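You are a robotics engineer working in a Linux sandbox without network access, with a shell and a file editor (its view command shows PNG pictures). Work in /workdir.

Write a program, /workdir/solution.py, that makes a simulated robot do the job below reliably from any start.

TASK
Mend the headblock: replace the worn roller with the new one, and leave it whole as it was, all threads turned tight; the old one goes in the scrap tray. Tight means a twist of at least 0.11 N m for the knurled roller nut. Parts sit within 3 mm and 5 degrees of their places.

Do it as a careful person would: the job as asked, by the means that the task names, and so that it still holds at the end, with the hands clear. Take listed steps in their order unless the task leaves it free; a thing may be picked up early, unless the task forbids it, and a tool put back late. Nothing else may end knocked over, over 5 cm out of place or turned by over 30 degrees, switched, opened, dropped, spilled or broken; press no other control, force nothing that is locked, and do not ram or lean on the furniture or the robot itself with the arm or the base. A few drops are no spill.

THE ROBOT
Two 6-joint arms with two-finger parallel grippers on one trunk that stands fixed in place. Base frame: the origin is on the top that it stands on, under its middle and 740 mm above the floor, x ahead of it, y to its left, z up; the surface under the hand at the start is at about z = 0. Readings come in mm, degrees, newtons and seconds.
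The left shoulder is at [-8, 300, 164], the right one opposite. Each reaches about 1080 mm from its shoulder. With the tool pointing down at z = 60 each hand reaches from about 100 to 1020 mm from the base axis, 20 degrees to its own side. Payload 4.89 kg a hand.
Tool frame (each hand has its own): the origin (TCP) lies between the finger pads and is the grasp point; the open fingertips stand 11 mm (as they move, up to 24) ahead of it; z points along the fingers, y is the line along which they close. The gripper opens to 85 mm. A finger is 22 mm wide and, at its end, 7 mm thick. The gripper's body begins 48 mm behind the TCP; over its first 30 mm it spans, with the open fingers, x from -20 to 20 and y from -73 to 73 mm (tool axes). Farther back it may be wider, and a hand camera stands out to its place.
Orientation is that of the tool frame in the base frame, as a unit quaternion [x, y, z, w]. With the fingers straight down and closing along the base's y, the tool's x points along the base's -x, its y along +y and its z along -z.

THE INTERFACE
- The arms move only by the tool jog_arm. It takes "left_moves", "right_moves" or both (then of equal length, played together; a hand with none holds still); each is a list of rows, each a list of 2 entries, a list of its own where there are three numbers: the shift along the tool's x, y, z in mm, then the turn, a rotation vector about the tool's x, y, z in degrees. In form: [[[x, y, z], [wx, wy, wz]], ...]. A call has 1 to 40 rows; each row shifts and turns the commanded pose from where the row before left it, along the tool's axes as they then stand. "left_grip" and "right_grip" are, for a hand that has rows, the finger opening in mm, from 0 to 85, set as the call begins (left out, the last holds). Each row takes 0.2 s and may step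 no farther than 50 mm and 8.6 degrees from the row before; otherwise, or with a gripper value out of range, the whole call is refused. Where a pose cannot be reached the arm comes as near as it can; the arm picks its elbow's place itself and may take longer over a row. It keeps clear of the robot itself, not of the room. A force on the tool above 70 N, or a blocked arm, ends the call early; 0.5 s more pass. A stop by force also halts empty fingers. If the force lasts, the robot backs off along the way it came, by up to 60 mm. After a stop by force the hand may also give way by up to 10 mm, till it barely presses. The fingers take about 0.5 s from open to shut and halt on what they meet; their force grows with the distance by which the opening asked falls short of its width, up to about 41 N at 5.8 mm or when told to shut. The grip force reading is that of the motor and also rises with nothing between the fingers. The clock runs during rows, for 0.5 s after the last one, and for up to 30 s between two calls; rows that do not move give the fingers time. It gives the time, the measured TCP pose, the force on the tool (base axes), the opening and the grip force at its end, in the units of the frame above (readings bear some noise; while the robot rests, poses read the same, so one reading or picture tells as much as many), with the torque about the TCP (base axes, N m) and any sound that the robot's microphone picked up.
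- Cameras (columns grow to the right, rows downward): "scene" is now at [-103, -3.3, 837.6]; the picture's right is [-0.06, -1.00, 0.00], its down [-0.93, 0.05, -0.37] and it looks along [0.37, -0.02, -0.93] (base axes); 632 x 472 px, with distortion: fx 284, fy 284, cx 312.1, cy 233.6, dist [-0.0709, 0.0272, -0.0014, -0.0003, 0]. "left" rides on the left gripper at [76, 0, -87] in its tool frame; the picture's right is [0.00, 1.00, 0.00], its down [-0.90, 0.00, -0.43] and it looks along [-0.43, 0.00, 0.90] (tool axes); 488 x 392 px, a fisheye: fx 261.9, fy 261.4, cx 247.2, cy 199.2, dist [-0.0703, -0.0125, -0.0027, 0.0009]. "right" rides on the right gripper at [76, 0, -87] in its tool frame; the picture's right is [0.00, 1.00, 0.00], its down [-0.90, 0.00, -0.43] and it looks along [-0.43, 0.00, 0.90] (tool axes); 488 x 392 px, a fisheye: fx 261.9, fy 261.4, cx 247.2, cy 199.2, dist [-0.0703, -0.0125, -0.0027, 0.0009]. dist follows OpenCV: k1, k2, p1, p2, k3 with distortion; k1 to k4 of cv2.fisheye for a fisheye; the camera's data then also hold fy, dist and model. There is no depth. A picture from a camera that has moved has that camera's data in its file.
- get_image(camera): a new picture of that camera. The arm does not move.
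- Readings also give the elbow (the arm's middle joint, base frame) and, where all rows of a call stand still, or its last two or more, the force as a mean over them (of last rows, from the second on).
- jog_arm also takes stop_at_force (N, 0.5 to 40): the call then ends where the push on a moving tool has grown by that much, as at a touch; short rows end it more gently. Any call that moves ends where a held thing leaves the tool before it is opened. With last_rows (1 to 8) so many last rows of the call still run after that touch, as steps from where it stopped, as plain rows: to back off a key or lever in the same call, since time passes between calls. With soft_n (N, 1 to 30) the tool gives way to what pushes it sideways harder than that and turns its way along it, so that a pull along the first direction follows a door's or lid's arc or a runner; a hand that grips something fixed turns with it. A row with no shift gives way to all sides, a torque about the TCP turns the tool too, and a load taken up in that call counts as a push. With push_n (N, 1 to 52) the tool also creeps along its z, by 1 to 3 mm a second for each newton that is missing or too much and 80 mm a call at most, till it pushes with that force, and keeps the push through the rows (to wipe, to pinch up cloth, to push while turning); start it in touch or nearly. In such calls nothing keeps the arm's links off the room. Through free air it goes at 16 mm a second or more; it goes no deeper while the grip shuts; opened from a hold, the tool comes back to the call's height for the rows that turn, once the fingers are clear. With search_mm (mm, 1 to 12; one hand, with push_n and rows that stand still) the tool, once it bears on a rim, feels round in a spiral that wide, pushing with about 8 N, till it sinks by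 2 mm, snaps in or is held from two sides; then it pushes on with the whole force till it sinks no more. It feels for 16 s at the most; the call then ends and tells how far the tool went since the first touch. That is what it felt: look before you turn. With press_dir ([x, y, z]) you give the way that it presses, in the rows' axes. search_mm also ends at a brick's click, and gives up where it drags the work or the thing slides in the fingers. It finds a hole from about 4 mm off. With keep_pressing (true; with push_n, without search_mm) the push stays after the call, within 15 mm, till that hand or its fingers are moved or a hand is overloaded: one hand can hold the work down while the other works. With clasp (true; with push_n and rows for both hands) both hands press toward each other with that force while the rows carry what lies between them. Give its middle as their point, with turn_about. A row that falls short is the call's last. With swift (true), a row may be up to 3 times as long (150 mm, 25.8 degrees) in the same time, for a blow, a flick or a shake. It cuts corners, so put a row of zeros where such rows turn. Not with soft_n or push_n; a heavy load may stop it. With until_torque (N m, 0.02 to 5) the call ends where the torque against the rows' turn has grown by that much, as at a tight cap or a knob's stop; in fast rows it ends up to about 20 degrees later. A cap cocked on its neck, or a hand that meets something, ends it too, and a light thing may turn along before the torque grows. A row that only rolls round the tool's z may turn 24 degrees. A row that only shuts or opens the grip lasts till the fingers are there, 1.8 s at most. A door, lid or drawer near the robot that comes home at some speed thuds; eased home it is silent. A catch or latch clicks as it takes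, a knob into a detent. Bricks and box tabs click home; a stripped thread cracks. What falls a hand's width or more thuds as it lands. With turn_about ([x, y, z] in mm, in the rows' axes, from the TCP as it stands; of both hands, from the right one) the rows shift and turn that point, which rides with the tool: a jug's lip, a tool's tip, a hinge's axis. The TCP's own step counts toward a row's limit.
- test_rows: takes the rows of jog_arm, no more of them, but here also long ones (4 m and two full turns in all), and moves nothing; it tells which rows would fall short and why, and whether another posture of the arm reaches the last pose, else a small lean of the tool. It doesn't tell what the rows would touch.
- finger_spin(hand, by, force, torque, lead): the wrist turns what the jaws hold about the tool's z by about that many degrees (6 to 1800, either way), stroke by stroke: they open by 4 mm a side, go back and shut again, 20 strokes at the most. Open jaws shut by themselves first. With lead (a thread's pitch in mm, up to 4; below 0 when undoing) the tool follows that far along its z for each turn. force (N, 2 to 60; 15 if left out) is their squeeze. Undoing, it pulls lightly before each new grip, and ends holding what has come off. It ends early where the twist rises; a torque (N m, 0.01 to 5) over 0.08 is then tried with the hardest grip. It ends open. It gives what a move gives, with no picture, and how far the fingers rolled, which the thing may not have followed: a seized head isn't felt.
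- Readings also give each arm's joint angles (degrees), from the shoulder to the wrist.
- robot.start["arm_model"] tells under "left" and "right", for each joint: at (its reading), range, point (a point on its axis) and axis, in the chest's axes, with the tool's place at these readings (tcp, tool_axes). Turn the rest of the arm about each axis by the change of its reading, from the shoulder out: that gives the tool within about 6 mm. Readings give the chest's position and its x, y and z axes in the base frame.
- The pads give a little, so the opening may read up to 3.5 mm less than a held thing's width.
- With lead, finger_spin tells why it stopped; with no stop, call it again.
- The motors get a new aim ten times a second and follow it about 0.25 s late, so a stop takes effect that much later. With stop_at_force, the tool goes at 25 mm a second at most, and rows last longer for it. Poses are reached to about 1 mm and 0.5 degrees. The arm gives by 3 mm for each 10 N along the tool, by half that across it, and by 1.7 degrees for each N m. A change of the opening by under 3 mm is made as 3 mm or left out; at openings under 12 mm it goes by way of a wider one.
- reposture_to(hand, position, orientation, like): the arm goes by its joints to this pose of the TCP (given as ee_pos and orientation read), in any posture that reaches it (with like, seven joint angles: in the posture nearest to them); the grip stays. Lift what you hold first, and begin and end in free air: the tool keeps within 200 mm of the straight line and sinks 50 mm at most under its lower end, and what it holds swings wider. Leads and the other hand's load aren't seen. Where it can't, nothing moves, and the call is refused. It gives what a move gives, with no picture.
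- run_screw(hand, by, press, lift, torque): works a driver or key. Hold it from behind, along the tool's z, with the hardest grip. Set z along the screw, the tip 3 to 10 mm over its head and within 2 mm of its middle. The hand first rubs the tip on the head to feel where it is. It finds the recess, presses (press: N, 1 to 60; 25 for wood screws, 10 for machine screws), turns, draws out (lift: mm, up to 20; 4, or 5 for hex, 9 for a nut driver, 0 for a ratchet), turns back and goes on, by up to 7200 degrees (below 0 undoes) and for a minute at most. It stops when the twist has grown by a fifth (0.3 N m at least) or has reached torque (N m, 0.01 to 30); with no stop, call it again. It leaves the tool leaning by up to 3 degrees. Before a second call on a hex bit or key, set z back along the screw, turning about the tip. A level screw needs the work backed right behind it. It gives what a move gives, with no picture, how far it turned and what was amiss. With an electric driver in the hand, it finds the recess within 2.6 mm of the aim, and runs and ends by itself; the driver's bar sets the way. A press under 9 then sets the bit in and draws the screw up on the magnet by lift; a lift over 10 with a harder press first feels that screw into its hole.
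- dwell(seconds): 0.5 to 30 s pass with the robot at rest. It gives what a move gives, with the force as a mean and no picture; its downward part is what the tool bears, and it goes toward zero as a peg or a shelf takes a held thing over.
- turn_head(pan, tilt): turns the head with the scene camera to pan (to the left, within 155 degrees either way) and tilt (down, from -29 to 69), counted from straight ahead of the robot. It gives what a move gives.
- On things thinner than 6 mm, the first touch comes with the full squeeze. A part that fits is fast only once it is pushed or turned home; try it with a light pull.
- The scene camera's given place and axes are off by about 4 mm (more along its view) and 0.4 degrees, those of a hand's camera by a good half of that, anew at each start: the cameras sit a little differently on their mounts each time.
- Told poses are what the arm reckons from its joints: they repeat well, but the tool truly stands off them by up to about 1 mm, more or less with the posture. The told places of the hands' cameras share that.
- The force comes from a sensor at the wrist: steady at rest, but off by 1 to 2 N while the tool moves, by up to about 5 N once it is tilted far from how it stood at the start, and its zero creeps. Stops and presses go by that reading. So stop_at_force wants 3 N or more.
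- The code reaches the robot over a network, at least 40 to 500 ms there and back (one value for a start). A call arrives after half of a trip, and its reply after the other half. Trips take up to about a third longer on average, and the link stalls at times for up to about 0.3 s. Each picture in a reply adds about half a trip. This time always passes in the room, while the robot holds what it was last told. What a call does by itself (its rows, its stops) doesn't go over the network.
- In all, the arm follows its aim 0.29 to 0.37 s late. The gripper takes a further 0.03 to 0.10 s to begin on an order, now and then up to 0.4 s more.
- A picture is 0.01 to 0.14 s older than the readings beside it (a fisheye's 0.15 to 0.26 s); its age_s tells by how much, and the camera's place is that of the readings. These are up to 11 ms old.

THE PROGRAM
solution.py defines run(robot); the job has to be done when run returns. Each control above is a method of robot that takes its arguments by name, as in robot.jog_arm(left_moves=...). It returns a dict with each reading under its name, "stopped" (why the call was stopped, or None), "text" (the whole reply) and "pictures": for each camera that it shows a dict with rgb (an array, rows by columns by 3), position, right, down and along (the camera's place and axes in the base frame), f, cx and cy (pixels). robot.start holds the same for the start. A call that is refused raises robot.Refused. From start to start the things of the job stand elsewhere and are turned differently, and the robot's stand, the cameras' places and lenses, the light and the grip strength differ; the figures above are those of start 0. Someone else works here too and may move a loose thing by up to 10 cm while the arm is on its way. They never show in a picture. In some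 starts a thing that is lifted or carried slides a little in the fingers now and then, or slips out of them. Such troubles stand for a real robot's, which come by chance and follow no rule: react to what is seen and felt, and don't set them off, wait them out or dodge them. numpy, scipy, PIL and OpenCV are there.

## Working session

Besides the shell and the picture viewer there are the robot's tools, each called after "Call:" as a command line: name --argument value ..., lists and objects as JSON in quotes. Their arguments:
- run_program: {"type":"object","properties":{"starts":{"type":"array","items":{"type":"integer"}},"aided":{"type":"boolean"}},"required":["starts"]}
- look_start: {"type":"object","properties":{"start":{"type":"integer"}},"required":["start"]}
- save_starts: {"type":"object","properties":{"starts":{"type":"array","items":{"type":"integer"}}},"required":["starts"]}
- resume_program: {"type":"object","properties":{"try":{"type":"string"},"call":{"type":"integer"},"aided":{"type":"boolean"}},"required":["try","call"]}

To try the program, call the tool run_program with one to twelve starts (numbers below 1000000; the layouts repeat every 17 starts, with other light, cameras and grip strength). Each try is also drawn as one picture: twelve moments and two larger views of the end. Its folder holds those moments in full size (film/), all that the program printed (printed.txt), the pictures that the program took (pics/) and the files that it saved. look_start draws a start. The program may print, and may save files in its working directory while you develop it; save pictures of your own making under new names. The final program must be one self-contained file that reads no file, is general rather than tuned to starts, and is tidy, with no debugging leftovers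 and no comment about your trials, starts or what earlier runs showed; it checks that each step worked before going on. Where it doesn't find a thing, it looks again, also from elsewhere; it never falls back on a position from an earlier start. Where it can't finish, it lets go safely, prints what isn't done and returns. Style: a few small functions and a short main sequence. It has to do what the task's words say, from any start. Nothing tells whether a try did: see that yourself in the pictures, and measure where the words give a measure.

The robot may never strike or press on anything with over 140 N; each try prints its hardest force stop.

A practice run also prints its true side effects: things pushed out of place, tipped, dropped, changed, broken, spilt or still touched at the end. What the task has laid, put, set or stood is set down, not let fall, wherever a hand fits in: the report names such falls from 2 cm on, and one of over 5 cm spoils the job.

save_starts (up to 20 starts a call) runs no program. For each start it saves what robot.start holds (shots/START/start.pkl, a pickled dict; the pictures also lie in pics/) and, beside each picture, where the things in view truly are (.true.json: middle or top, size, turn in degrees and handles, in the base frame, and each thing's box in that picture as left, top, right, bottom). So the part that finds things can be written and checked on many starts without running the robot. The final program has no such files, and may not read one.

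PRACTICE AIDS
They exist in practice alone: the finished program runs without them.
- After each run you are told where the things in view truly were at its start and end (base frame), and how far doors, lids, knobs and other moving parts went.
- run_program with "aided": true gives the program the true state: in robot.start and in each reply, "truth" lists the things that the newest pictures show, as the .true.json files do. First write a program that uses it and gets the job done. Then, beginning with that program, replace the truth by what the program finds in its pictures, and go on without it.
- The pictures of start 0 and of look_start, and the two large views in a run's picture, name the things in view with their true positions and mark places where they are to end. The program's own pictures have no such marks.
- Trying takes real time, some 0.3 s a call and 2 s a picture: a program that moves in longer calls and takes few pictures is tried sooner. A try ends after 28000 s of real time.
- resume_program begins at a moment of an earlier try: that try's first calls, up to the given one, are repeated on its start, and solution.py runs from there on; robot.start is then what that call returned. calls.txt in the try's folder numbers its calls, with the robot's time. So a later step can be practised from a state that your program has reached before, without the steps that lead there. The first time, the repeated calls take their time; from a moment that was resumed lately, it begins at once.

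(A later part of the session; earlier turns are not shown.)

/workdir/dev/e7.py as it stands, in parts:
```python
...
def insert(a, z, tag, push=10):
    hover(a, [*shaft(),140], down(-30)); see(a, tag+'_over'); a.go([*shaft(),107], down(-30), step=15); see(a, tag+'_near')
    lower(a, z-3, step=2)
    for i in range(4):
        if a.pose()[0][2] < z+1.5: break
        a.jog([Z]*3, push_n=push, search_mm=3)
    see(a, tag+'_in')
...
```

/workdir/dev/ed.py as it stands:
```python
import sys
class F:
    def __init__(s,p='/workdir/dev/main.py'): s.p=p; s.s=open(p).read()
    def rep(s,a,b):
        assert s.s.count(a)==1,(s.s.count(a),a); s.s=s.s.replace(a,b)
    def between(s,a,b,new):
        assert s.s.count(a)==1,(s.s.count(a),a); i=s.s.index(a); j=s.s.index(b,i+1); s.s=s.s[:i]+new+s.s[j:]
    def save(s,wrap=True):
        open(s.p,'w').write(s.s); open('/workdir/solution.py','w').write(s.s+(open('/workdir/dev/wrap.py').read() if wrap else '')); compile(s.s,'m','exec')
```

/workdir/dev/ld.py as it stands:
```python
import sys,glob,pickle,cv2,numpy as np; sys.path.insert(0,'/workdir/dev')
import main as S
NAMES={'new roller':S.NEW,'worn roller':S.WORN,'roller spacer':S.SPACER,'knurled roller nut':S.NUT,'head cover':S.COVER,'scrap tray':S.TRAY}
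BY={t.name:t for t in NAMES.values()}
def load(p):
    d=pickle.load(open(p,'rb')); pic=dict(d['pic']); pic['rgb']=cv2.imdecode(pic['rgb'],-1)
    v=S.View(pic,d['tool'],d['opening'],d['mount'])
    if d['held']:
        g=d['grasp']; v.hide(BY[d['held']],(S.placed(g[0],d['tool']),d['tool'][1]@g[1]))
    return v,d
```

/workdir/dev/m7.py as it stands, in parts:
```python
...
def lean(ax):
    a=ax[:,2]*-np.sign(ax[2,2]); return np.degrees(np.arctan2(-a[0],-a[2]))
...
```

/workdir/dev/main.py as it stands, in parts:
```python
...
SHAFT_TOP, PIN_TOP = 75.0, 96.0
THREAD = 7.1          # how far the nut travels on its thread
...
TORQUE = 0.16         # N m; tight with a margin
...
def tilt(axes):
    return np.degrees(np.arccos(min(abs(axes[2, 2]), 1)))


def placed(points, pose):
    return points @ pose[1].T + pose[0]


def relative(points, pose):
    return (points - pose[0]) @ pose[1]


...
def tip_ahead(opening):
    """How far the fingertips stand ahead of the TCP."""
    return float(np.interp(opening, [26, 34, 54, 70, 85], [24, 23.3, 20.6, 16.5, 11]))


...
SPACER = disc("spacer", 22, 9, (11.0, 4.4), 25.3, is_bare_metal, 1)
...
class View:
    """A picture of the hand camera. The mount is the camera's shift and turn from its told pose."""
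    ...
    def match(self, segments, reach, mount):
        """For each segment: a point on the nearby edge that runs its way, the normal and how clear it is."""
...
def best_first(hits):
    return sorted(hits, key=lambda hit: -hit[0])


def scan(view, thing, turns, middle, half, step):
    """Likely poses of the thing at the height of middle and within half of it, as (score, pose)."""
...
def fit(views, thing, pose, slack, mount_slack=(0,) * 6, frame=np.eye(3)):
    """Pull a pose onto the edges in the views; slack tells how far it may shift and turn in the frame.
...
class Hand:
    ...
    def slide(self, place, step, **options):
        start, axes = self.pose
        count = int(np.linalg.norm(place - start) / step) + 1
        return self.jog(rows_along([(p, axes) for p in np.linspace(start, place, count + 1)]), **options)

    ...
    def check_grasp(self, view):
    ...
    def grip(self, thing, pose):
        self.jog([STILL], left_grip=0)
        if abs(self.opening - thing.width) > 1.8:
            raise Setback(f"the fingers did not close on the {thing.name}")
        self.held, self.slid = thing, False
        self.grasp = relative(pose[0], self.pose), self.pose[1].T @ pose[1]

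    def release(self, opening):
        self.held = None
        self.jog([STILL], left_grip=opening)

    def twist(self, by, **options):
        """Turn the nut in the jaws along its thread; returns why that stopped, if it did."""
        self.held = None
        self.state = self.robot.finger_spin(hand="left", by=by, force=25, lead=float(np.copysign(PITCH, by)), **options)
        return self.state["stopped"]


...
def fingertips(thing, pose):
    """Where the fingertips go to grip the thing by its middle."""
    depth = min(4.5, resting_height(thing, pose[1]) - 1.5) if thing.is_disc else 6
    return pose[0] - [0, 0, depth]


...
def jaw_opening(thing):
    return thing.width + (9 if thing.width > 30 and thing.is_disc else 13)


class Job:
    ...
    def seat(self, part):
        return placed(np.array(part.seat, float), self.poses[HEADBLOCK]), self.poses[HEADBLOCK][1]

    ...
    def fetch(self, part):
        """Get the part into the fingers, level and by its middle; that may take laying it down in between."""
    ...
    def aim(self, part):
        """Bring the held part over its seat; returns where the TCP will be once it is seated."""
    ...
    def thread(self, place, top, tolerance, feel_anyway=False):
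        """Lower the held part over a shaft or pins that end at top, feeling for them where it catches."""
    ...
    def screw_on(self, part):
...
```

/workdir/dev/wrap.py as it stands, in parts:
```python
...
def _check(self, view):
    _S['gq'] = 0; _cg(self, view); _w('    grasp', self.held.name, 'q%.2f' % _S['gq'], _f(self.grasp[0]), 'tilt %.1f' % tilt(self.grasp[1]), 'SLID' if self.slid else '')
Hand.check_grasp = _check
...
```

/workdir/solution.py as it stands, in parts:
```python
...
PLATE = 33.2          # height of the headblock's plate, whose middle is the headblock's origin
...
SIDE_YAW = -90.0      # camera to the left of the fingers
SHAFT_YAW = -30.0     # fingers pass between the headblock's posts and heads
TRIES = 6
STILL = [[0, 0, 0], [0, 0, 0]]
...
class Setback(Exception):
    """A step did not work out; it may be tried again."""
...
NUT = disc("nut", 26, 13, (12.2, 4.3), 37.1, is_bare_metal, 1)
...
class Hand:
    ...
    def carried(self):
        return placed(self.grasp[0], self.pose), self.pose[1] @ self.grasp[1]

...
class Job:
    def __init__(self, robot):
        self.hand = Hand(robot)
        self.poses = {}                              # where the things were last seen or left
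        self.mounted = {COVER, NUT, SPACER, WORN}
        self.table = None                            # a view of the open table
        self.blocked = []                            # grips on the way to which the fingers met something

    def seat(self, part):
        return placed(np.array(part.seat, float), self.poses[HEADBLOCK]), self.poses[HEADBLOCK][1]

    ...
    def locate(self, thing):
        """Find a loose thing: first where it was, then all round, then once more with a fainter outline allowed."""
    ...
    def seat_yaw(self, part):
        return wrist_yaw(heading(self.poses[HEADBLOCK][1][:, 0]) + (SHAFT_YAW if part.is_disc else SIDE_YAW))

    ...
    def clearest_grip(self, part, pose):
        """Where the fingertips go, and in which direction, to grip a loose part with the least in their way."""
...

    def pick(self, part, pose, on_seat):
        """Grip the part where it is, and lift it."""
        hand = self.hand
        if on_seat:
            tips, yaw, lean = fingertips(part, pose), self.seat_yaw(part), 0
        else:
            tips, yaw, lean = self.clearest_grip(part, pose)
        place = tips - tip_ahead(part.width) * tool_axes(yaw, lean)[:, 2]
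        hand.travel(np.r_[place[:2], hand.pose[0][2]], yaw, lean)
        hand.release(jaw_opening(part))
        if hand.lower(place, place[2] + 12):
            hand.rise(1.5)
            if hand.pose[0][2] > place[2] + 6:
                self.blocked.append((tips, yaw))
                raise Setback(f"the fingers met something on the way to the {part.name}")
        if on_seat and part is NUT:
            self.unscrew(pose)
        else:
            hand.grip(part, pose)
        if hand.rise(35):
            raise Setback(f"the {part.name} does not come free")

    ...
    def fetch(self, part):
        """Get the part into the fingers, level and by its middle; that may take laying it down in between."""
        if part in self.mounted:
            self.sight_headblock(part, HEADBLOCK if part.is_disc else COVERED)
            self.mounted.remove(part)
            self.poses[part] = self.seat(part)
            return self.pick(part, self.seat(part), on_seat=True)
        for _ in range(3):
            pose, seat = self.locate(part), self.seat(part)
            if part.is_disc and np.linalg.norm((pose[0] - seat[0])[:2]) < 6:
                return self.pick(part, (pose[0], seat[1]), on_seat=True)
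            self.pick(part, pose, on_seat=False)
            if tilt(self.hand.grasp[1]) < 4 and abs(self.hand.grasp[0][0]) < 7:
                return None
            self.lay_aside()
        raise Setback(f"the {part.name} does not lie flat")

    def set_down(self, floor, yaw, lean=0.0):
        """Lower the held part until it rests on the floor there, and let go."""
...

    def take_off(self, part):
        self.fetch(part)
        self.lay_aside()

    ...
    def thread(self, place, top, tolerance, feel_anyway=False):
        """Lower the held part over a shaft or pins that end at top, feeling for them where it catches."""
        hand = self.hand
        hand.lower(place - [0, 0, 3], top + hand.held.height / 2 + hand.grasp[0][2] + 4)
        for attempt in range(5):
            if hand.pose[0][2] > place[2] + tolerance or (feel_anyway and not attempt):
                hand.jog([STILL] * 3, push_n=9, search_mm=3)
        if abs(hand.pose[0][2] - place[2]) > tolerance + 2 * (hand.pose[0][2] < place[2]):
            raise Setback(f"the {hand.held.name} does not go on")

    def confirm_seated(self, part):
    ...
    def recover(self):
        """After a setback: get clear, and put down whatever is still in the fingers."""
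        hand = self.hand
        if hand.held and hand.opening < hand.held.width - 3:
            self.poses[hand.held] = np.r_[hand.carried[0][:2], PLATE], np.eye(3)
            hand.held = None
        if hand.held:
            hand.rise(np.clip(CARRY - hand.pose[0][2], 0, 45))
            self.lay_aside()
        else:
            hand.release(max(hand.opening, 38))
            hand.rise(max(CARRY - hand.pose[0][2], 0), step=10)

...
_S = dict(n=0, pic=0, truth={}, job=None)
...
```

```bash
cd /workdir && python3 - <<'E'
import re,glob,numpy as np
from collections import defaultdict
R=defaultdict(list)
for d in sorted(glob.glob('/workdir/runs/01[236]_*')+glob.glob('/workdir/runs/023_*')):
    step=None; first=True
    for l in open(d+'/log.txt'):
        m=re.match(r'== step (\w+) ?([a-z ]*?) ?at call',l)
        if m:
            step=m[1]+' '+m[2]; first=True
            if m[1] in('slip_on','screw_on'): R[step].append(None)
        m=re.search(r'first touch: \[(.*?)\]',l)
        if m and first and step in R: R[step][-1]=eval(m[1]); first=False
for k,v in R.items():
    s=[x for x in v if x]; print(k,len(v),'searched',len(s), s if len(s)<12 else (np.mean(s,0).round(1),np.std(s,0).round(1)))
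E
cat > dev/m9.py <<'E'
import sys,glob,pickle; sys.path.insert(0,'/workdir/dev')
from ld import *
from functools import partial
from multiprocessing import Pool
np.set_printoptions(precision=2,suppress=True)
TN={v.name:k for k,v in NAMES.items()}
VAR={'new roller':[(16.9,9.3,4.2),(16.7,9.3,4.2),(16.5,9.3,4.2),(16.7,9.0,4.2)],'nut':[(12.2,4.3),(12.4,4.3),(12.6,4.3)],'spacer':[(11,4.4)]}
def work(o):
    name=o[1]; d=pickle.load(open('/workdir/runs/'+o[0]+'.pkl','rb'))
    pic=dict(d['pic']); pic['rgb']=cv2.imdecode(pic['rgb'],-1); v=S.View(pic,d['tool'],d['opening'],d['mount'])
    T=BY[name]; g=d['grasp']; tool=d['tool']; s=S.placed(g[0],tool),tool[1]@g[1]; R=[]
    for c in VAR[name]:
        T.edges=partial(S.disc_edges,T.height,c)
        for sl in ((3,2,0,0,4,1),(3,2,2,0,2,1),(3,2,1,0,2,1)):
            r=S.fit([v],T,s,sl,frame=tool[1]); R.append(np.r_[r[0],S.relative(r[1][0],tool)-o[2],S.relative(r[1][0],tool)[0]-g[0][0]])
    return name,np.array(R)
if __name__=='__main__':
    out=[o for o in pickle.load(open('/workdir/dev/m7.pkl','rb')) if o[1] in VAR and o[3]<2 and abs(o[2]-o[4])[2]<1.5]
    with Pool(2) as p: res=p.map(work,out,4)
    for n in VAR:
        A=np.array([r for k,r in res if k==n]); print(n,len(A))
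        for i,m in enumerate(A.mean(0)): print('  ',VAR[n][i//3],'old B  B1'.split()[i%3],m,A[:,i].std(0)[[1,3]])
E
OMP_NUM_THREADS=1 OPENBLAS_NUM_THREADS=1 python3 dev/m9.py
```

```text
slip_on new roller 25 searched 15 (array([  0.3,  -0.1, -23.7]), array([0.3, 0.6, 7.9]))
slip_on spacer 28 searched 15 (array([ 0.6, -0. , -9.1]), array([0.3, 0.4, 2.5]))
screw_on nut 22 searched 21 (array([-0.1,  0. , -0.2]), array([0.2, 0.2, 0.1]))
new roller 25
   (16.9, 9.3, 4.2) old [ 0.71 -0.7   0.27  0.03 -0.37] [1.12 0.47]
   (16.9, 9.3, 4.2) B [ 0.73 -1.35  0.28  0.96 -1.01] [1.11 0.38]
   (16.9, 9.3, 4.2) B1 [ 0.73 -1.27  0.28  0.85 -0.94] [1.11 0.35]
   (16.7, 9.3, 4.2) old [ 0.73 -0.66  0.27  0.03 -0.32] [1.1  0.47]
   (16.7, 9.3, 4.2) B [ 0.74 -0.74  0.28  0.15 -0.41] [1.1  0.36]
   (16.7, 9.3, 4.2) B1 [ 0.74 -0.73  0.28  0.14 -0.4 ] [1.1  0.35]
   (16.5, 9.3, 4.2) old [ 0.73 -0.67  0.26  0.03 -0.34] [1.11 0.47]
   (16.5, 9.3, 4.2) B [ 0.74 -0.15  0.27 -0.64  0.18] [1.1  0.36]
   (16.5, 9.3, 4.2) B1 [ 0.74 -0.19  0.27 -0.58  0.14] [1.09 0.35]
   (16.7, 9.0, 4.2) old [ 0.67 -0.65  0.32  0.03 -0.32] [1.09 0.47]
   (16.7, 9.0, 4.2) B [ 0.67 -0.65  0.32  0.04 -0.32] [1.14 0.46]
   (16.7, 9.0, 4.2) B1 [ 0.68 -0.65  0.32  0.04 -0.32] [1.13 0.43]
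nut 39
   (12.2, 4.3) old [ 0.69 -0.47  0.22 -0.04 -0.69] [1.19 0.55]
   (12.2, 4.3) B [ 0.71  0.46  0.19 -1.3   0.23] [1.2  0.58]
   (12.2, 4.3) B1 [ 0.7   0.19  0.2  -0.94 -0.03] [1.14 0.59]
   (12.4, 4.3) old [ 0.71 -0.45  0.19 -0.04 -0.68] [1.19 0.55]
   (12.4, 4.3) B [ 0.71 -0.31  0.18 -0.25 -0.54] [1.21 0.61]
   (12.4, 4.3) B1 [ 0.71 -0.35  0.18 -0.21 -0.57] [1.19 0.54]
   (12.6, 4.3) old [ 0.7  -0.48  0.16 -0.04 -0.71] [1.19 0.55]
   (12.6, 4.3) B [ 0.71 -1.1   0.17  0.82 -1.32] [1.2  0.58]
   (12.6, 4.3) B1 [ 0.71 -0.95  0.17  0.62 -1.18] [1.19 0.5 ]
spacer 48
   (11, 4.4) old [ 0.66 -0.61  0.26  0.17 -0.31] [1.13 0.41]
   (11, 4.4) B [ 0.67 -0.35  0.26 -0.2  -0.05] [1.2  0.64]
   (11, 4.4) B1 [ 0.66 -0.45  0.26 -0.06 -0.15] [1.16 0.47]
```

```bash
cd /workdir && python3 - <<'E'
import sys; sys.path.insert(0,'/workdir/dev')
from ed import F
f=F()
f.rep('(16.9, 9.3, 4.2)','(16.7, 9.3, 4.2)')
f.rep('(12.2, 4.3)','(12.4, 4.3)')
f.save()
E
cat > dev/m10.py <<'E'
import sys,glob,pickle; sys.path.insert(0,'/workdir/dev')
from ld import *
from m7 import lean
from multiprocessing import Pool
np.set_printoptions(precision=1,suppress=True)
def work(o):
    name=o[1]; d=pickle.load(open('/workdir/runs/'+o[0]+'.pkl','rb'))
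    pic=dict(d['pic']); pic['rgb']=cv2.imdecode(pic['rgb'],-1); v=S.View(pic,d['tool'],d['opening'],d['mount'])
    T=BY[name]; g=d['grasp']; tool=d['tool']; place,axes=S.placed(g[0],tool),tool[1]@g[1]
    def desc(r): return np.r_[r[0],S.relative(r[1][0],tool),lean(tool[1].T@r[1][1])]
    st=[(place+z*tool[1][:,2],axes) for z in (0,3,6)]+[q for _,q in S.scan(v,T,[axes],place,8,0.7)[:2]]
    return o[:6],desc(S.fit([v],T,st[0],(1,2,0,0,0,1),frame=tool[1])),max((desc(S.fit([v],T,s,(3,2,2,0,2,1),frame=tool[1])) for s in st),key=lambda r:r[0])
if __name__=='__main__':
    with Pool(2) as p: res=p.map(work,pickle.load(open('/workdir/dev/m7.pkl','rb')),4)
    pickle.dump(res,open('/workdir/dev/m10.pkl','wb'))
    for name in ('cover','nut','spacer','new roller','worn roller'):
        O=[r for r in res if r[0][1]==name and r[0][3]<30]; print(name,len(O))
        for b in (-1,0.03,0.06):
            P=[(m if m[0]>u[0]+b else u) for o,u,m in O]
            e=np.array([np.r_[p[1:4]-r[0][2],abs(p[4])-r[0][3]] for p,r in zip(P,O)])
            print('  ',b,'moved',sum(m[0]>u[0]+b for o,u,m in O),'bias',np.median(e,0),'p90',np.percentile(abs(e),90,axis=0),'max',abs(e).max(0),'minq %.2f'%min(p[0] for p in P))
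    for o,u,m in res:
        if o[3]>=30: print(o[0],o[3],o[2],o[4],round(o[5]),u*[100,1,1,1,1],m*[100,1,1,1,1])
E
OMP_NUM_THREADS=1 OPENBLAS_NUM_THREADS=1 python3 dev/m10.py
```

```text
cover 61
   -1 moved 61 bias [-0.2  0.5 -0.   0.1] p90 [1.7 1.9 0.6 0.6] max [2.7 2.1 1.3 1. ] minq 0.64
   0.03 moved 15 bias [-0.2  0.5  0.1  0.1] p90 [1.7 1.9 0.5 0.7] max [2.7 2.2 0.7 1. ] minq 0.64
   0.06 moved 12 bias [-0.2  0.5  0.1  0.1] p90 [1.8 1.9 0.6 0.7] max [3.9 2.2 0.7 1. ] minq 0.64
nut 52
   -1 moved 52 bias [-0.2  0.3 -0.3  1.9] p90 [2.  1.7 1.  2.5] max [2.8 2.4 1.4 3.3] minq 0.57
   0.03 moved 38 bias [-0.2  0.4 -0.2  1.5] p90 [2.  1.7 1.  2.5] max [2.8 2.4 1.7 3.3] minq 0.57
   0.06 moved 19 bias [-0.2  0.3 -0.2  0.2] p90 [2.  1.7 0.9 2.1] max [3.  2.4 2.4 3.3] minq 0.53
spacer 54
   -1 moved 54 bias [-0.3  0.4 -0.1  0.6] p90 [2.  2.  1.2 1.6] max [3.2 2.3 2.4 2.2] minq 0.50
   0.03 moved 8 bias [-0.5  0.4  0.1  0.1] p90 [2.2 2.  1.1 0.9] max [3.2 2.3 2.4 1.7] minq 0.50
   0.06 moved 2 bias [-0.5  0.4  0.2  0. ] p90 [2.1 2.  1.3 0.9] max [3.2 2.3 2.4 2. ] minq 0.50
new roller 25
   -1 moved 25 bias [-0.9  0.3  0.2  2. ] p90 [2.  1.4 0.7 2.6] max [3.1 2.  1.3 2.7] minq 0.65
   0.03 moved 24 bias [-0.9  0.3  0.2  2. ] p90 [2.  1.4 0.6 2.6] max [3.1 2.  1.3 2.7] minq 0.64
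   0.06 moved 8 bias [-0.9  0.3  0.1  0.1] p90 [2.  1.4 0.5 2.6] max [3.2 1.9 0.6 2.7] minq 0.64
worn roller 140
   -1 moved 140 bias [-0.3 -0.1 -0.2  2.3] p90 [1.7 2.  0.9 3.2] max [2.3 2.6 1.3 3.8] minq 0.57
   0.03 moved 56 bias [-0.4 -0.1  0.1  2.3] p90 [1.7 2.  0.9 3. ] max [2.5 2.6 1.2 3.7] minq 0.57
   0.06 moved 23 bias [-0.4 -0.1  0.1  2.2] p90 [1.7 2.  0.9 3.1] max [2.5 2.6 2.6 3.7] minq 0.55
012_start25/p052 90 [-1.5  0.2 19.1] [-0.6 -0.5 18.7] 90 [52.  -2.8  1.3 18.7 89.6] [52.3 -2.6  1.3 18.5 88.5]
012_start33/p030 90 [ 1.2  0.3 18.2] [ 0.5  0.4 18.9] 90 [56.3  2.5  0.8 18.9 89.7] [60.4  3.   0.8 18.3 88.2]
016_start54/p023 90 [-1.   0.2 17.6] [-0.5 -0.4 19.5] 90 [63.9 -3.  -0.1 19.5 89.6] [68.3 -1.8 -0.1 17.7 88.4]
016_start59/p025 90 [-0.8 -0.1 18.9] [ 0.4  0.6 19.2] -89 [ 55.3  -1.4   1.3  19.2 -89.2] [57.7 -0.4  1.2 17.9 88.7]
016_start59/p028 180 [ 1.3 -0.  18.7] [ 0.3 -0.4 18.7] 0 [69.6 -0.8  0.7 18.7  0.1] [75.4 -0.6  0.7 18.7  2.2]
016_start64/p029 42 [ 0.3 -0.4 20.6] [-0.4 -0.2 21.2] -43 [ 73.3  -0.8   0.8  21.2 -43. ] [ 77.8  -0.1   0.8  20.3 -41.6]
016_start67/p037 90 [ 0.9  1.  18.4] [ 0.2  0.4 18.8] 89 [64.9  0.9  1.8 18.8 89.3] [68.   1.1  1.9 18.5 88.2]
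018_start70/p035 180 [ 0.9 -0.2 19.3] [ 0.6  0.  19.5] 0 [64.1 -0.   0.  19.5  0.1] [69.4  0.4  0.2 19.1  2.4]
018_start70/p038 180 [-0.2 -0.8 19.6] [-0.5 -0.  20.2] 0 [69.2 -1.  -0.3 20.2 -0.2] [72.1 -1.1 -0.2 20.6  1.8]
018_start70/p039 180 [ 0.2 -0.4 19.7] [-0.7 -0.1 20.2] 2 [78.7  0.   0.3 20.2  1.8] [80.   0.7  0.3 19.3  2.5]
018_start70/p042 180 [ 0.5 -0.4 19.2] [ 0.2  0.5 19.3] 0 [63.9 -0.9 -0.1 19.3  0. ] [67.8 -1.1  0.  19.6  1.9]
018_start70/p043 180 [ 0.4  0.6 18.8] [-0.8  0.1 19.3] 2 [76.  -0.8  0.6 19.3  1.6] [77.8 -0.   0.6 18.2  2.5]
018_start70/p046 179 [ 0.3 -0.2 20.1] [-0.6  0.6 20.2] 0 [67.5 -1.3 -0.5 20.2 -0.1] [72.1 -1.6 -0.3 21.   1.7]
018_start70/p047 179 [-0.1  0.6 19.5] [-1.  -0.3 20.2] 2 [79.9 -0.7  0.5 20.2  1.6] [80.7 -0.1  0.5 19.3  2.6]
018_start84/p025 90 [-1.8  0.1 18.5] [ 0.3 -0.1 18.9] 89 [12.3  0.7  2.5 18.9 89.5] [57.1 -1.2 -1.9 16.8 88.1]
023_start122/p025 90 [ 0.4 -0.8 17.9] [ 0.1 -0.5 18.8] 90 [62.3 -2.1 -0.2 18.8 89.7] [63.8 -1.8 -0.2 18.4 88.6]
```

```bash
cd /workdir && python3 - <<'E'
import sys; sys.path.insert(0,'/workdir/dev')
from ed import F
f=F()
f.between('    def check_grasp(self, view):','    def grip(self, thing, pose):','''    def check_grasp(self, view):
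        """See whether the held thing has slid down or along the fingers, and follow it if so."""
        (place, axes), tool = self.carried, self.pose[1]
        starts = [(place + sunk * tool[:, 2], axes) for sunk in (0, 3, 6)]
        starts += [pose for _, pose in scan(view, self.held, [axes], place, 8, 0.7)[:2]]
        fits = [fit([view], self.held, start, (3, 2, 2, 0, 2, 1), frame=tool) for start in starts]
        clarity, pose, _ = best_first(fits)[0]
        self.askew |= clarity < 0.35 or abs((pose[0] - place) @ tool[:, 0]) > 7 or tilt(axes.T @ pose[1]) > 7
        if clarity >= 0.35:
            self.grasp = relative(pose[0], self.pose), tool.T @ pose[1]

''')
f.rep('''        self.slid = False
''','''        self.askew = False         # whether the held thing sits too badly to be mounted
''')
f.rep('self.held, self.slid = thing, False','self.held, self.askew = thing, False')
f.rep('''        if hand.slid:
''','''        if hand.askew:
''')
f.rep('''    def screw_on(self, part):
        self.fetch(part)
        self.thread(self.aim(part) + [0, 0, THREAD], SHAFT_TOP, 1.8, feel_anyway=True)
        self.poses[part] = self.seat(part)
        for _ in range(4):
            stopped = self.hand.twist(1080, torque=TORQUE)
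''','''    def screw_on(self, part):
        hand = self.hand
        self.fetch(part)
        self.thread(self.aim(part) + [0, 0, THREAD], SHAFT_TOP, 1.8, feel_anyway=True)
        self.poses[part] = self.seat(part)
        centred = fingertips(part, hand.carried) + [0, 0, tip_ahead(part.width)]
        if np.linalg.norm(centred - hand.pose[0]) > 3:
            hand.release(jaw_opening(part))
            hand.slide(centred, 1.5, stop_at_force=6)
        for _ in range(4):
            stopped = hand.twist(1080, torque=TORQUE)
''')
f.save()
E
grep -n "slid\b" dev/main.py; sed -i 's/self.slid else/self.askew else/' dev/wrap.py
python3 - <<'E'
import sys; sys.path.insert(0,'/workdir/dev')
from ed import F
F().save()
open('/workdir/solution.py','a').write('''
_ft = fingertips
_pick = Job.pick
def _high(self, part, pose, on_seat):
    """practice: grip loose parts too high and off centre while believing the grip to be nominal"""
    if on_seat or tilt(pose[1]) > 4: return _pick(self, part, pose, on_seat)
    _pick(self, part, (pose[0] + [0, 2.5, 3 if part is SPACER else 5.5], pose[1]), on_seat)
Job.pick = _high
''')
E
```

```text
516:        """See whether the held thing has slid down or along the fingers, and follow it if so."""
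851:            raise Setback(f"the {part.name} has slid in the fingers")
```

Call:
run_program --starts '[66,45,44]' --aided true

```text
start 66: the program ran to its end; ended at 797 s after 193 calls; force stops 0; side effects: none; picture: runs/024_start66/film.png
truly, at the start (base frame, mm): new roller middle [211.0, 91.0, 23.0], turned -132.0 degrees; roller spacer middle [203.0, -208.0, 59.0], turned -90.0 degrees; knurled roller nut middle [203.0, -208.0, 70.0], turned -90.0 degrees; head cover middle [213.0, -170.0, 95.0], turned -90.0 degrees; worn roller middle [203.0, -208.0, 46.0], turned -90.0 degrees; scrap tray top [215.0, 245.0, 19.0], turned -90.0 degrees; crew t-shirt middle [509.0, 40.0, 11.0], its own corners (two of the hem, then the upper outer ends) [[389.0, 16.0, 11.0], [389.0, 83.0, 8.0], [480.0, 112.0, 9.0], [477.0, -33.0, 11.0]], the middle of its top edge [385.0, 39.0, 7.0], 26% lying open; headblock leaflet middle [508.0, -296.0, 133.0], turned -81.0 degrees
truly, at the end (base frame, mm): new roller middle [198.0, -206.0, 46.0], turned -100.0 degrees; roller spacer middle [198.0, -205.0, 59.0], turned -119.0 degrees; knurled roller nut middle [198.0, -205.0, 70.0], turned -115.0 degrees; head cover middle [208.0, -167.0, 95.0], turned -89.0 degrees; worn roller middle [217.0, 249.0, 27.0], turned -106.0 degrees; scrap tray top [215.0, 245.0, 19.0], turned -90.0 degrees; scrap tray middle [215.0, 245.0, 28.0], turned -90.0 degrees; headblock board middle [215.0, 0.0, 8.0], turned -90.0 degrees; crew t-shirt middle [509.0, 40.0, 11.0], its own corners (two of the hem, then the upper outer ends) [[389.0, 16.0, 11.0], [389.0, 83.0, 8.0], [480.0, 112.0, 9.0], [477.0, -33.0, 11.0]], the middle of its top edge [385.0, 39.0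, 7.0], 26% lying open; headblock middle [210.0, -167.0, 56.0], turned -89.0 degrees
Setback: the worn roller slipped from the fingers
The headblock is mended.

start 45: the program ran to its end; ended at 872 s after 205 calls; force stops 0; side effects: none; picture: runs/024_start45/film.png
truly, at the start (base frame, mm): new roller middle [284.0, 109.0, 23.0], turned 135.0 degrees; head cover middle [213.0, -170.0, 95.0], turned -90.0 degrees; worn roller middle [203.0, -208.0, 46.0], turned -90.0 degrees; scrap tray top [167.0, 86.0, 19.0], turned -150.0 degrees; headblock leaflet middle [430.0, -355.0, 133.0], turned -86.0 degrees; crew t-shirt middle [509.0, 40.0, 11.0], its own corners (two of the hem, then the upper outer ends) [[389.0, 16.0, 11.0], [389.0, 83.0, 8.0], [480.0, 112.0, 9.0], [477.0, -33.0, 11.0]], the middle of its top edge [385.0, 39.0, 7.0], 26% lying open; headblock board middle [215.0, 0.0, 8.0], turned -90.0 degrees; headblock middle [215.0, -170.0, 56.0], turned -90.0 degrees; scrap tray middle [167.0, 86.0, 28.0], turned -150.0 degrees
truly, at the end (base frame, mm): new roller middle [203.0, -206.0, 46.0], turned 163.0 degrees; head cover middle [213.0, -168.0, 95.0], turned -90.0 degrees; worn roller middle [167.0, 86.0, 27.0], turned -148.0 degrees; scrap tray top [167.0, 86.0, 19.0], turned -150.0 degrees; scrap tray middle [167.0, 86.0, 28.0], turned -150.0 degrees; headblock board middle [215.0, 0.0, 8.0], turned -90.0 degrees; crew t-shirt middle [509.0, 40.0, 11.0], its own corners (two of the hem, then the upper outer ends) [[389.0, 16.0, 11.0], [389.0, 83.0, 8.0], [480.0, 112.0, 9.0], [477.0, -33.0, 11.0]], the middle of its top edge [385.0, 39.0, 7.0], 26% lying open; headblock middle [215.0, -168.0, 56.0], turned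 -90.0 degrees
Setback: the worn roller slipped from the fingers
Setback: the fingers did not close on the spacer
The headblock is mended.

start 44: the program ran to its end; ended at 777 s after 237 calls; force stops 0; side effects: none; picture: runs/024_start44/film.png
truly, at the start (base frame, mm): new roller middle [268.0, 41.0, 23.0], turned 60.0 degrees; roller spacer middle [203.0, -208.0, 59.0], turned -90.0 degrees; knurled roller nut middle [203.0, -208.0, 70.0], turned -90.0 degrees; head cover middle [213.0, -170.0, 95.0], turned -90.0 degrees; worn roller middle [203.0, -208.0, 46.0], turned -90.0 degrees; scrap tray top [208.0, 146.0, 19.0], turned -90.0 degrees; crew t-shirt middle [509.0, 40.0, 11.0], its own corners (two of the hem, then the upper outer ends) [[389.0, 16.0, 11.0], [389.0, 83.0, 8.0], [480.0, 112.0, 9.0], [477.0, -33.0, 11.0]], the middle of its top edge [385.0, 39.0, 7.0], 26% lying open; headblock leaflet middle [515.0, -313.0, 133.0], turned -77.0 degrees; headblock middle [215.0, -170.0, 56.0], turned -90.0 degrees
truly, at the end (base frame, mm): 
Setback: the nut slipped from the fingers
Setback: the nut does not go on
Setback: the fingers did not close on the nut
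Setback: the nut does not go on
Setback: the nut slipped from the fingers
Setback: the nut does not go on
Not done: screw the nut tight, refit the cover
```

```bash
cd /workdir && awk '/== step screw_on/{s=1} s' runs/024_start44/log.txt | grep -E "step|grasp|SETB|search|left_g=0|fin |sight_head|stopped" | cut -c1-175 | head -42; echo; awk '/== step slip_on new/{s=1} s' runs/024_start66/log.txt | grep -E "step|grasp|SETB|search|fin |sight_head|push" | cut -c1-150
```

```text
== step screw_on nut at call 132
  #141 jog t531 356.8,205.3,31.3 F -0,-0,0 w26.1 left_g=0
  #143 jog t536 205.5,-107.7,140.6 F -1,0,0 w0.0  stopped in row 13 (left hand): the held thing left the tool; the commanded pose is now the measured one
!! SETBACK the nut slipped from the fingers
== step screw_on nut at call 145
  #158 jog t575 208.7,65.2,47.0 F -0,-1,0 w25.7 left_g=0
    grasp nut q0.71 -1.3,-0.5,25.7 tilt 2.4 
    fit sight_headblock headblock q0.78 213.1,-169.4,33.2 tilt 0.0 hd -0.3 err -0.9,0.6,-22.8 T0 
  #165 jog t595 200.7,-207.2,94.5 F -0,1,2 w25.7 push_n=9 search=3 the left tool went since the first touch: [0.7, -0.2, -0.9] stopped in row 3 (left hand): it sank and bears 
!! SETBACK the nut does not go on
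    grasp nut q0.73 -2.4,-1.3,25.5 tilt 3.8 
  #171 jog t612 357.8,205.4,31.5 F 0,-1,1 w25.7 stop_a=6 stopped in row 12 (left hand): the force on the tool changed by as much as was asked; the commanded pose now lies on t
== step screw_on nut at call 173
  #182 jog t632 357.3,205.6,30.7 F 0,0,1 w0.0 left_g=0
!! SETBACK the fingers did not close on the nut
== step screw_on nut at call 184
  #197 jog t673 360.7,288.8,32.7 F -0,0,1 w25.7 left_g=0
    grasp nut q0.70 -2.4,-1.3,26.2 tilt 2.8 
    fit sight_headblock headblock q0.79 213.0,-169.9,33.2 tilt 0.0 hd 0.1 err -1.0,0.1,-22.8 T0 
  #204 jog t693 200.3,-206.7,95.5 F -1,1,0 w25.7 push_n=9 search=3 the left tool went since the first touch: [1.1, -1.0, -0.9] stopped in row 3 (left hand): it sank and bears 
!! SETBACK the nut does not go on
  #206 jog t698 211.2,17.8,139.7 F -0,-0,-0 w0.0  stopped in row 9 (left hand): the held thing left the tool; the commanded pose is now the measured one
== step screw_on nut at call 208
  #221 jog t735 154.1,-7.5,46.3 F -0,0,1 w26.1 left_g=0
    grasp nut q0.74 -3.9,-0.9,25.3 tilt 2.3 
    fit sight_headblock headblock q0.78 213.8,-170.2,33.2 tilt 0.0 hd -0.4 err -0.2,-0.2,-22.8 T0 
  #228 jog t753 199.5,-206.8,94.2 F -1,1,1 w25.7 push_n=9 search=3 the left tool went since the first touch: [0.9, -1.4, -0.6] stopped in row 3 (left hand): it sank and bears 
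!! SETBACK the nut does not go on
== step withdraw at call 228
    grasp nut q0.76 -4.1,-1.2,25.0 tilt 3.7 
  #234 jog t769 358.4,206.7,30.9 F -0,-0,1 w25.7 stop_a=6 stopped in row 13 (left hand): the force on the tool changed by as much as was asked; the commanded pose now lies on 

== step slip_on new roller at call 103
    grasp new roller q0.80 -2.1,0.3,24.6 tilt 1.8 
    fit sight_headblock headblock q0.76 213.2,-167.5,33.2 tilt 0.0 hd 0.2 err -0.8,1.5,-22.8 T0 
  #121 jog t483 200.2,-205.6,70.3 F 0,0,1 w34.1 push_n=9 search=3 the left tool went since the first touch: [0.6, -0.9, -25.6] stopped in row 3 (left 
    fit sight_headblock headblock q0.76 213.2,-167.2,33.2 tilt 0.0 hd 0.1 err -0.8,1.8,-22.8 T0 
== step slip_on spacer at call 124
    grasp spacer q0.74 -2.5,0.8,22.3 tilt 2.6 
    fit sight_headblock headblock q0.74 213.4,-167.4,33.2 tilt 0.0 hd 0.2 err -0.6,1.6,-22.8 T0 
  #140 jog t523 198.6,-204.7,91.4 F 0,0,2 w22.1 push_n=9 search=3 the left tool went since the first touch: [-0.4, 0.3, -10.4] stopped in row 3 (left 
  #141 jog t529 199.0,-204.0,81.8 F 0,-1,2 w22.1 push_n=9 search=3 the left tool went since the first touch: [0.4, 1.2, -9.7] stopped in row 3 (left h
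    fit sight_headblock headblock q0.76 213.2,-167.3,33.2 tilt 0.0 hd 0.1 err -0.8,1.7,-22.8 T0 
== step screw_on nut at call 144
    grasp nut q0.75 -2.3,0.6,24.2 tilt 3.1 
    fit sight_headblock headblock q0.74 213.4,-167.5,33.2 tilt 0.0 hd 0.2 err -0.6,1.5,-22.8 T0 
  #160 jog t568 198.9,-203.9,102.0 F 0,0,2 w26.0 push_n=9 search=3 the left tool went since the first touch: [-0.3, 0.6, -0.2] stopped in row 3 (left 
  #163 fin t635 202.1,-205.9,93.4 F 0,0,1 w38.7 by=1.08e+03 force=25 lead=1.25 torque=0.16 fingers rolled: 1080.0 strokes: 7
  #164 fin t699 202.0,-205.9,89.5 F 1,-0,2 w38.7 by=1.08e+03 force=25 lead=1.25 torque=0.16 fingers rolled: 910.0 strokes: 6
  #165 fin t724 202.0,-205.8,88.6 F 0,0,1 w38.7 by=1.08e+03 force=25 lead=1.25 torque=0.16 fingers rolled: 129.0 strokes: 3 stopped: the twist at the 
    fit sight_headblock headblock q0.76 212.7,-166.8,33.2 tilt 0.0 hd -0.2 err -0.3,1.2,-22.8 T0 
== step snap_on cover at call 167
    fit sight_headblock headblock q0.75 212.5,-166.8,33.2 tilt 0.0 hd -0.3 err -0.5,1.2,-22.8 T0 
    grasp cover q0.78 -2.8,-1.0,20.4 tilt 0.6 
  #185 jog t784 209.0,-163.2,116.9 F -17,-6,10 w54.1 push_n=9 search=3 the left tool went since the first touch: [-3.0, 1.4, 0.5]
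  #186 jog t785 208.8,-162.8,114.9 F -20,-2,28 w54.1 push_n=30 heard: snap
    fit sight_headblock covered headblock q0.81 209.2,-165.7,33.2 tilt 0.0 hd 0.9 err -0.8,1.3,-22.8 T0 
== step withdraw at call 190
```

```bash
cd /workdir && awk '/== step screw_on/{s=1} s' runs/024_start44/log.txt | sed -n '8,100p' | grep -E "settle nut|#14[0-4] |#16[2-6] " | cut -c1-120 | awk '!s[substr($0,1,40)]++' | head -14;  grep -E "#18[1-7] " runs/024_start66/log.txt | cut -c1-120; python3 - <<'E'
import pickle,glob
for p in sorted(glob.glob('/workdir/runs/024_start44/p*.pkl'))[28:44]:
    t=pickle.load(open(p,'rb'))['truth'].get('knurled roller nut')
    if t: print(p[-7:-4],t['centre'],t['tilt'],end='; ')
E
```

```text
    fit settle nut q0.72 356.9,201.9,5.3 tilt 6.5 hd 6.1 err -1.1,-1.1,-1.7 T0 
    fit settle nut q0.67 357.1,202.9,6.5 tilt 0.0 hd 7.8 err -0.9,-0.1,-0.5 T0 
    fit settle nut q0.77 356.5,201.1,5.6 tilt 15.1 hd 6.2 err -1.5,-1.9,-1.4 T0 
    fit settle nut q0.66 357.1,202.9,6.5 tilt 0.0 hd 7.4 err -0.9,-0.1,-0.5 T0 
    fit settle nut q0.78 356.5,201.1,5.6 tilt 15.2 hd 6.5 err -1.5,-1.9,-1.4 T0 
  #140 jog t530 356.9,205.3,31.4 F -0,-0,0 w38.6 stop_a=6
  #141 jog t531 356.8,205.3,31.3 F -0,-0,0 w26.1 left_g=0
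  #142 jog t533 356.8,205.8,66.2 F -0,0,-1 w26.1 
  #143 jog t536 205.5,-107.7,140.6 F -1,0,0 w0.0  stopped in row 13 (left hand): the held thing left the tool; the comma
  #144 jog t538 205.7,-107.7,140.5 F -0,0,-0 w37.8 left_g=38
    fit settle nut q0.78 207.7,61.2,19.9 tilt 14.9 hd 0.6 err -1.3,-1.8,-2.1 T180 
    fit settle nut q0.70 207.7,62.8,21.5 tilt 0.0 hd 5.4 err -1.3,-0.2,-0.5 T180 
    fit settle nut q0.74 207.7,61.9,19.7 tilt 7.9 hd -1.6 err -1.3,-1.1,-2.3 T180 
    fit settle nut q0.70 207.8,62.8,21.5 tilt 0.0 hd 3.2 err -1.2,-0.2,-0.5 T180 
#181 p40 150,-165,166 yaw -90
  #182 jog t762 212.7,-164.4,140.0 F 0,0,1 w54.1 
  #183 jog t764 210.7,-164.4,127.7 F 1,0,1 w54.1 stop_a=7
  #184 jog t766 211.9,-164.8,122.8 F 1,1,0 w54.1 stop_a=6 stopped in row 7 (left hand): the force on the tool changed by
  #185 jog t784 209.0,-163.2,116.9 F -17,-6,10 w54.1 push_n=9 search=3 the left tool went since the first touch: [-3.0, 
  #186 jog t785 208.8,-162.8,114.9 F -20,-2,28 w54.1 push_n=30 heard: snap
  #187 jog t787 208.8,-162.8,114.8 F 0,-0,1 w67.6 left_g=67
029 [358.0, 203.0, 7.0] 0; 030 [358.0, 203.0, 7.0] 0; 031 [358.0, 203.0, 7.0] 0; 032 [358.0, 203.0, 7.0] 0; 033 [209.0, 63.0, 22.0] 180; 034 [209.0, 63.0, 22.0] 180; 035 [209.0, 63.0, 22.0] 180; 036 [209.0, 63.0, 22.0] 180; 037 [204.0, -208.0, 114.0] 180; 038 [356.0, 201.0, 115.0] 179; 
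```

```bash
cd /workdir && python3 - <<'E'
import sys; sys.path.insert(0,'/workdir/dev')
from ed import F
f=F()
f.rep('TRIES = 6','TRIES = 8')
f.rep('''the fingers met something

    def seat''','''the fingers met something
        self.nut_upturned = False                    # an upturned nut finds no thread

    def seat''')
f.between('    def pick(self, part, pose, on_seat):','        place = tips - tip_ahead','''    def pick(self, part, pose, grip=None):
        """Grip the part and lift it: a loose one with the given fingertips, yaw and lean, else off its seat."""
        hand = self.hand
        tips, yaw, lean = grip or (fingertips(part, pose), self.seat_yaw(part), 0)
''')
f.rep('if on_seat and part is NUT:','if part is NUT and not grip:')
f.rep('return self.pick(part, self.seat(part), on_seat=True)','return self.pick(part, self.seat(part))')
f.rep('return self.pick(part, (pose[0], seat[1]), on_seat=True)','return self.pick(part, (pose[0], seat[1]))')
f.rep('self.pick(part, pose, on_seat=False)','self.pick(part, pose, self.clearest_grip(part, pose))')
f.rep('''    def take_off(self, part):''','''    def turn_over(self, part):
        """Tip a disc on the table onto its edge, and on to its other face."""
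        for _ in range(2):
            pose = self.locate(part)
            floor = np.r_[pose[0][:2], 0]
            self.pick(part, pose, (floor + [0, -4, 8], SIDE_YAW, 35))
            self.set_down(floor, SIDE_YAW, -50)

    def take_off(self, part):''')
f.rep('''        if abs(hand.pose[0][2] - place[2]) > tolerance + 2 * (hand.pose[0][2] < place[2]):
            raise Setback(f"the {hand.held.name} does not go on")
''','''        if hand.pose[0][2] > place[2] + tolerance:
            raise Setback(f"the {hand.held.name} does not go on")
        if hand.pose[0][2] < place[2] - tolerance - 2:
            self.nut_upturned = hand.held is NUT
            raise Setback(f"the {hand.held.name} sinks too far")
''')
f.rep('''        hand = self.hand
        self.fetch(part)
        self.thread(self.aim(part) + [0, 0, THREAD]''','''        hand = self.hand
        if self.nut_upturned:
            self.nut_upturned = False
            self.turn_over(part)
        self.fetch(part)
        self.thread(self.aim(part) + [0, 0, THREAD]''')
f.rep('''            self.poses[hand.held] = np.r_[hand.carried[0][:2], PLATE], np.eye(3)
            hand.held = None
''','''            self.poses[hand.held] = np.r_[hand.carried[0][:2], PLATE], np.eye(3)
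            hand.held, self.nut_upturned = None, False
''')
f.save()
open('/workdir/solution.py','a').write('''
_so = Job.screw_on
def screw_on(self, part):
    """practice: start with the nut upturned"""
    if not _S.get('flipped'):
        _S['flipped'] = True; self.turn_over(part)
    _so(self, part)
Job.screw_on = screw_on
''')
E
```

```text
(no output)
```

Call:
run_program --starts '[38,48,67]' --aided true

```text
start 38: the program ran to its end; ended at 766 s after 253 calls; force stops 0; side effects: none; picture: runs/025_start38/film.png
truly, at the start (base frame, mm): new roller middle [145.0, 130.0, 23.0], turned 23.0 degrees; roller spacer middle [203.0, -158.0, 59.0], turned -90.0 degrees; knurled roller nut middle [203.0, -158.0, 70.0], turned -90.0 degrees; head cover middle [213.0, -120.0, 95.0], turned -90.0 degrees; worn roller middle [203.0, -158.0, 46.0], turned -90.0 degrees; scrap tray top [265.0, 209.0, 19.0], turned -148.0 degrees; headblock leaflet middle [474.0, -297.0, 133.0], turned -77.0 degrees; crew t-shirt middle [509.0, 90.0, 11.0], its own corners (two of the hem, then the upper outer ends) [[389.0, 66.0, 11.0], [389.0, 133.0, 8.0], [480.0, 162.0, 9.0], [477.0, 17.0, 11.0]], the middle of its top edge [385.0, 89.0, 7.0], 26% lying open
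truly, at the end (base frame, mm): new roller middle [203.0, -157.0, 46.0], turned 48.0 degrees; roller spacer middle [202.0, -157.0, 59.0], turned -119.0 degrees; knurled roller nut middle [502.0, 276.0, 13.0], turned -180.0 degrees; head cover middle [404.0, 315.0, 8.0], turned -90.0 degrees; worn roller middle [266.0, 209.0, 27.0], turned -146.0 degrees; scrap tray top [265.0, 209.0, 19.0], turned -148.0 degrees; scrap tray middle [265.0, 209.0, 28.0], turned -148.0 degrees; headblock board middle [215.0, 50.0, 8.0], turned -90.0 degrees; crew t-shirt middle [509.0, 90.0, 11.0], its own corners (two of the hem, then the upper outer ends) [[389.0, 66.0, 11.0], [389.0, 133.0, 8.0], [480.0, 162.0, 9.0], [477.0, 17.0, 11.0]], the middle of its top edge [385.0, 89.0, 7.0], 26% lying open; headblock middle [215.0, -119.0, 56.0], turned -90.0 degrees
Setback: the fingers met something on the way to the nut
Setback: the fingers did not close on the nut
Setback: the fingers met something on the way to the nut
Setback: the fingers met something on the way to the nut
Setback: the fingers met something on the way to the nut
Setback: the fingers met something on the way to the nut
Setback: the fingers met something on the way to the nut
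Setback: the fingers met something on the way to the nut
Not done: screw the nut tight, refit the cover

start 48: the program ran to its end; ended at 936 s after 261 calls; force stops 0; side effects: none; picture: runs/025_start48/film.png
truly, at the start (base frame, mm): new roller middle [310.0, -29.0, 23.0], turned 49.0 degrees; roller spacer middle [253.0, -308.0, 59.0], turned -90.0 degrees; knurled roller nut middle [253.0, -308.0, 70.0], turned -90.0 degrees; head cover middle [263.0, -270.0, 95.0], turned -90.0 degrees; worn roller middle [253.0, -308.0, 46.0], turned -90.0 degrees; scrap tray top [170.0, 77.0, 14.0], turned 90.0 degrees; crew t-shirt middle [559.0, -60.0, 11.0], its own corners (two of the hem, then the upper outer ends) [[439.0, -84.0, 11.0], [439.0, -17.0, 8.0], [530.0, 12.0, 9.0], [527.0, -133.0, 11.0]], the middle of its top edge [435.0, -61.0, 7.0], 26% lying open; headblock leaflet middle [512.0, -432.0, 133.0], turned -96.0 degrees; headblock board middle [265.0, -100.0, 8.0], turned -90.0 degrees; headblock middle [265.0, -270.0, 56.0], turned -90.0 degrees; scrap tray middle [168.0, 77.0, 22.0], turned 90.0 degrees
truly, at the end (base frame, mm): new roller middle [252.0, -307.0, 46.0], turned 78.0 degrees; roller spacer middle [253.0, -307.0, 59.0], turned -123.0 degrees; knurled roller nut middle [252.0, -307.0, 70.0], turned -69.0 degrees; head cover middle [262.0, -269.0, 95.0], turned -91.0 degrees; worn roller middle [148.0, 74.0, 12.0], turned -145.0 degrees; scrap tray top [148.0, 77.0, 4.0], turned 90.0 degrees; scrap tray middle [148.0, 77.0, 13.0], turned 90.0 degrees; headblock board middle [265.0, -100.0, 8.0], turned -90.0 degrees; crew t-shirt middle [559.0, -60.0, 11.0], its own corners (two of the hem, then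 the upper outer ends) [[439.0, -84.0, 11.0], [439.0, -17.0, 8.0], [530.0, 12.0, 9.0], [527.0, -133.0, 11.0]], the middle of its top edge [435.0, -61.0, 7.0], 26% lying open
Setback: the nut sinks too far
The headblock is mended.

start 67: the program ran to its end; ended at 1052 s after 290 calls; force stops 0; side effects: none; picture: runs/025_start67/film.png
truly, at the start (base frame, mm): new roller middle [123.0, 170.0, 17.0], turned -90.0 degrees; head cover middle [213.0, -70.0, 95.0], turned -90.0 degrees; worn roller middle [203.0, -108.0, 46.0], turned -90.0 degrees; scrap tray top [261.0, 189.0, 19.0], turned 102.0 degrees; headblock leaflet middle [464.0, -252.0, 133.0], turned -80.0 degrees; crew t-shirt middle [509.0, 140.0, 11.0], its own corners (two of the hem, then the upper outer ends) [[389.0, 116.0, 11.0], [389.0, 183.0, 8.0], [480.0, 212.0, 9.0], [477.0, 67.0, 11.0]], the middle of its top edge [385.0, 138.0, 7.0], 26% lying open; scrap tray middle [261.0, 189.0, 28.0], turned 102.0 degrees
truly, at the end (base frame, mm): new roller middle [202.0, -106.0, 46.0], turned 137.0 degrees; head cover middle [212.0, -69.0, 95.0], turned -91.0 degrees; worn roller middle [262.0, 190.0, 27.0], turned -150.0 degrees; scrap tray top [261.0, 189.0, 19.0], turned 102.0 degrees; scrap tray middle [261.0, 189.0, 28.0], turned 102.0 degrees; headblock board middle [215.0, 100.0, 8.0], turned -90.0 degrees; headblock middle [214.0, -69.0, 56.0], turned -91.0 degrees; crew t-shirt middle [509.0, 140.0, 11.0], its own corners (two of the hem, then the upper outer ends) [[389.0, 116.0, 11.0], [389.0, 183.0, 8.0], [480.0, 212.0, 9.0], [477.0, 67.0, 11.0]], the middle of its top edge [385.0, 138.0, 7.0], 26% lying open
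Setback: the nut sinks too far
The headblock is mended.
```

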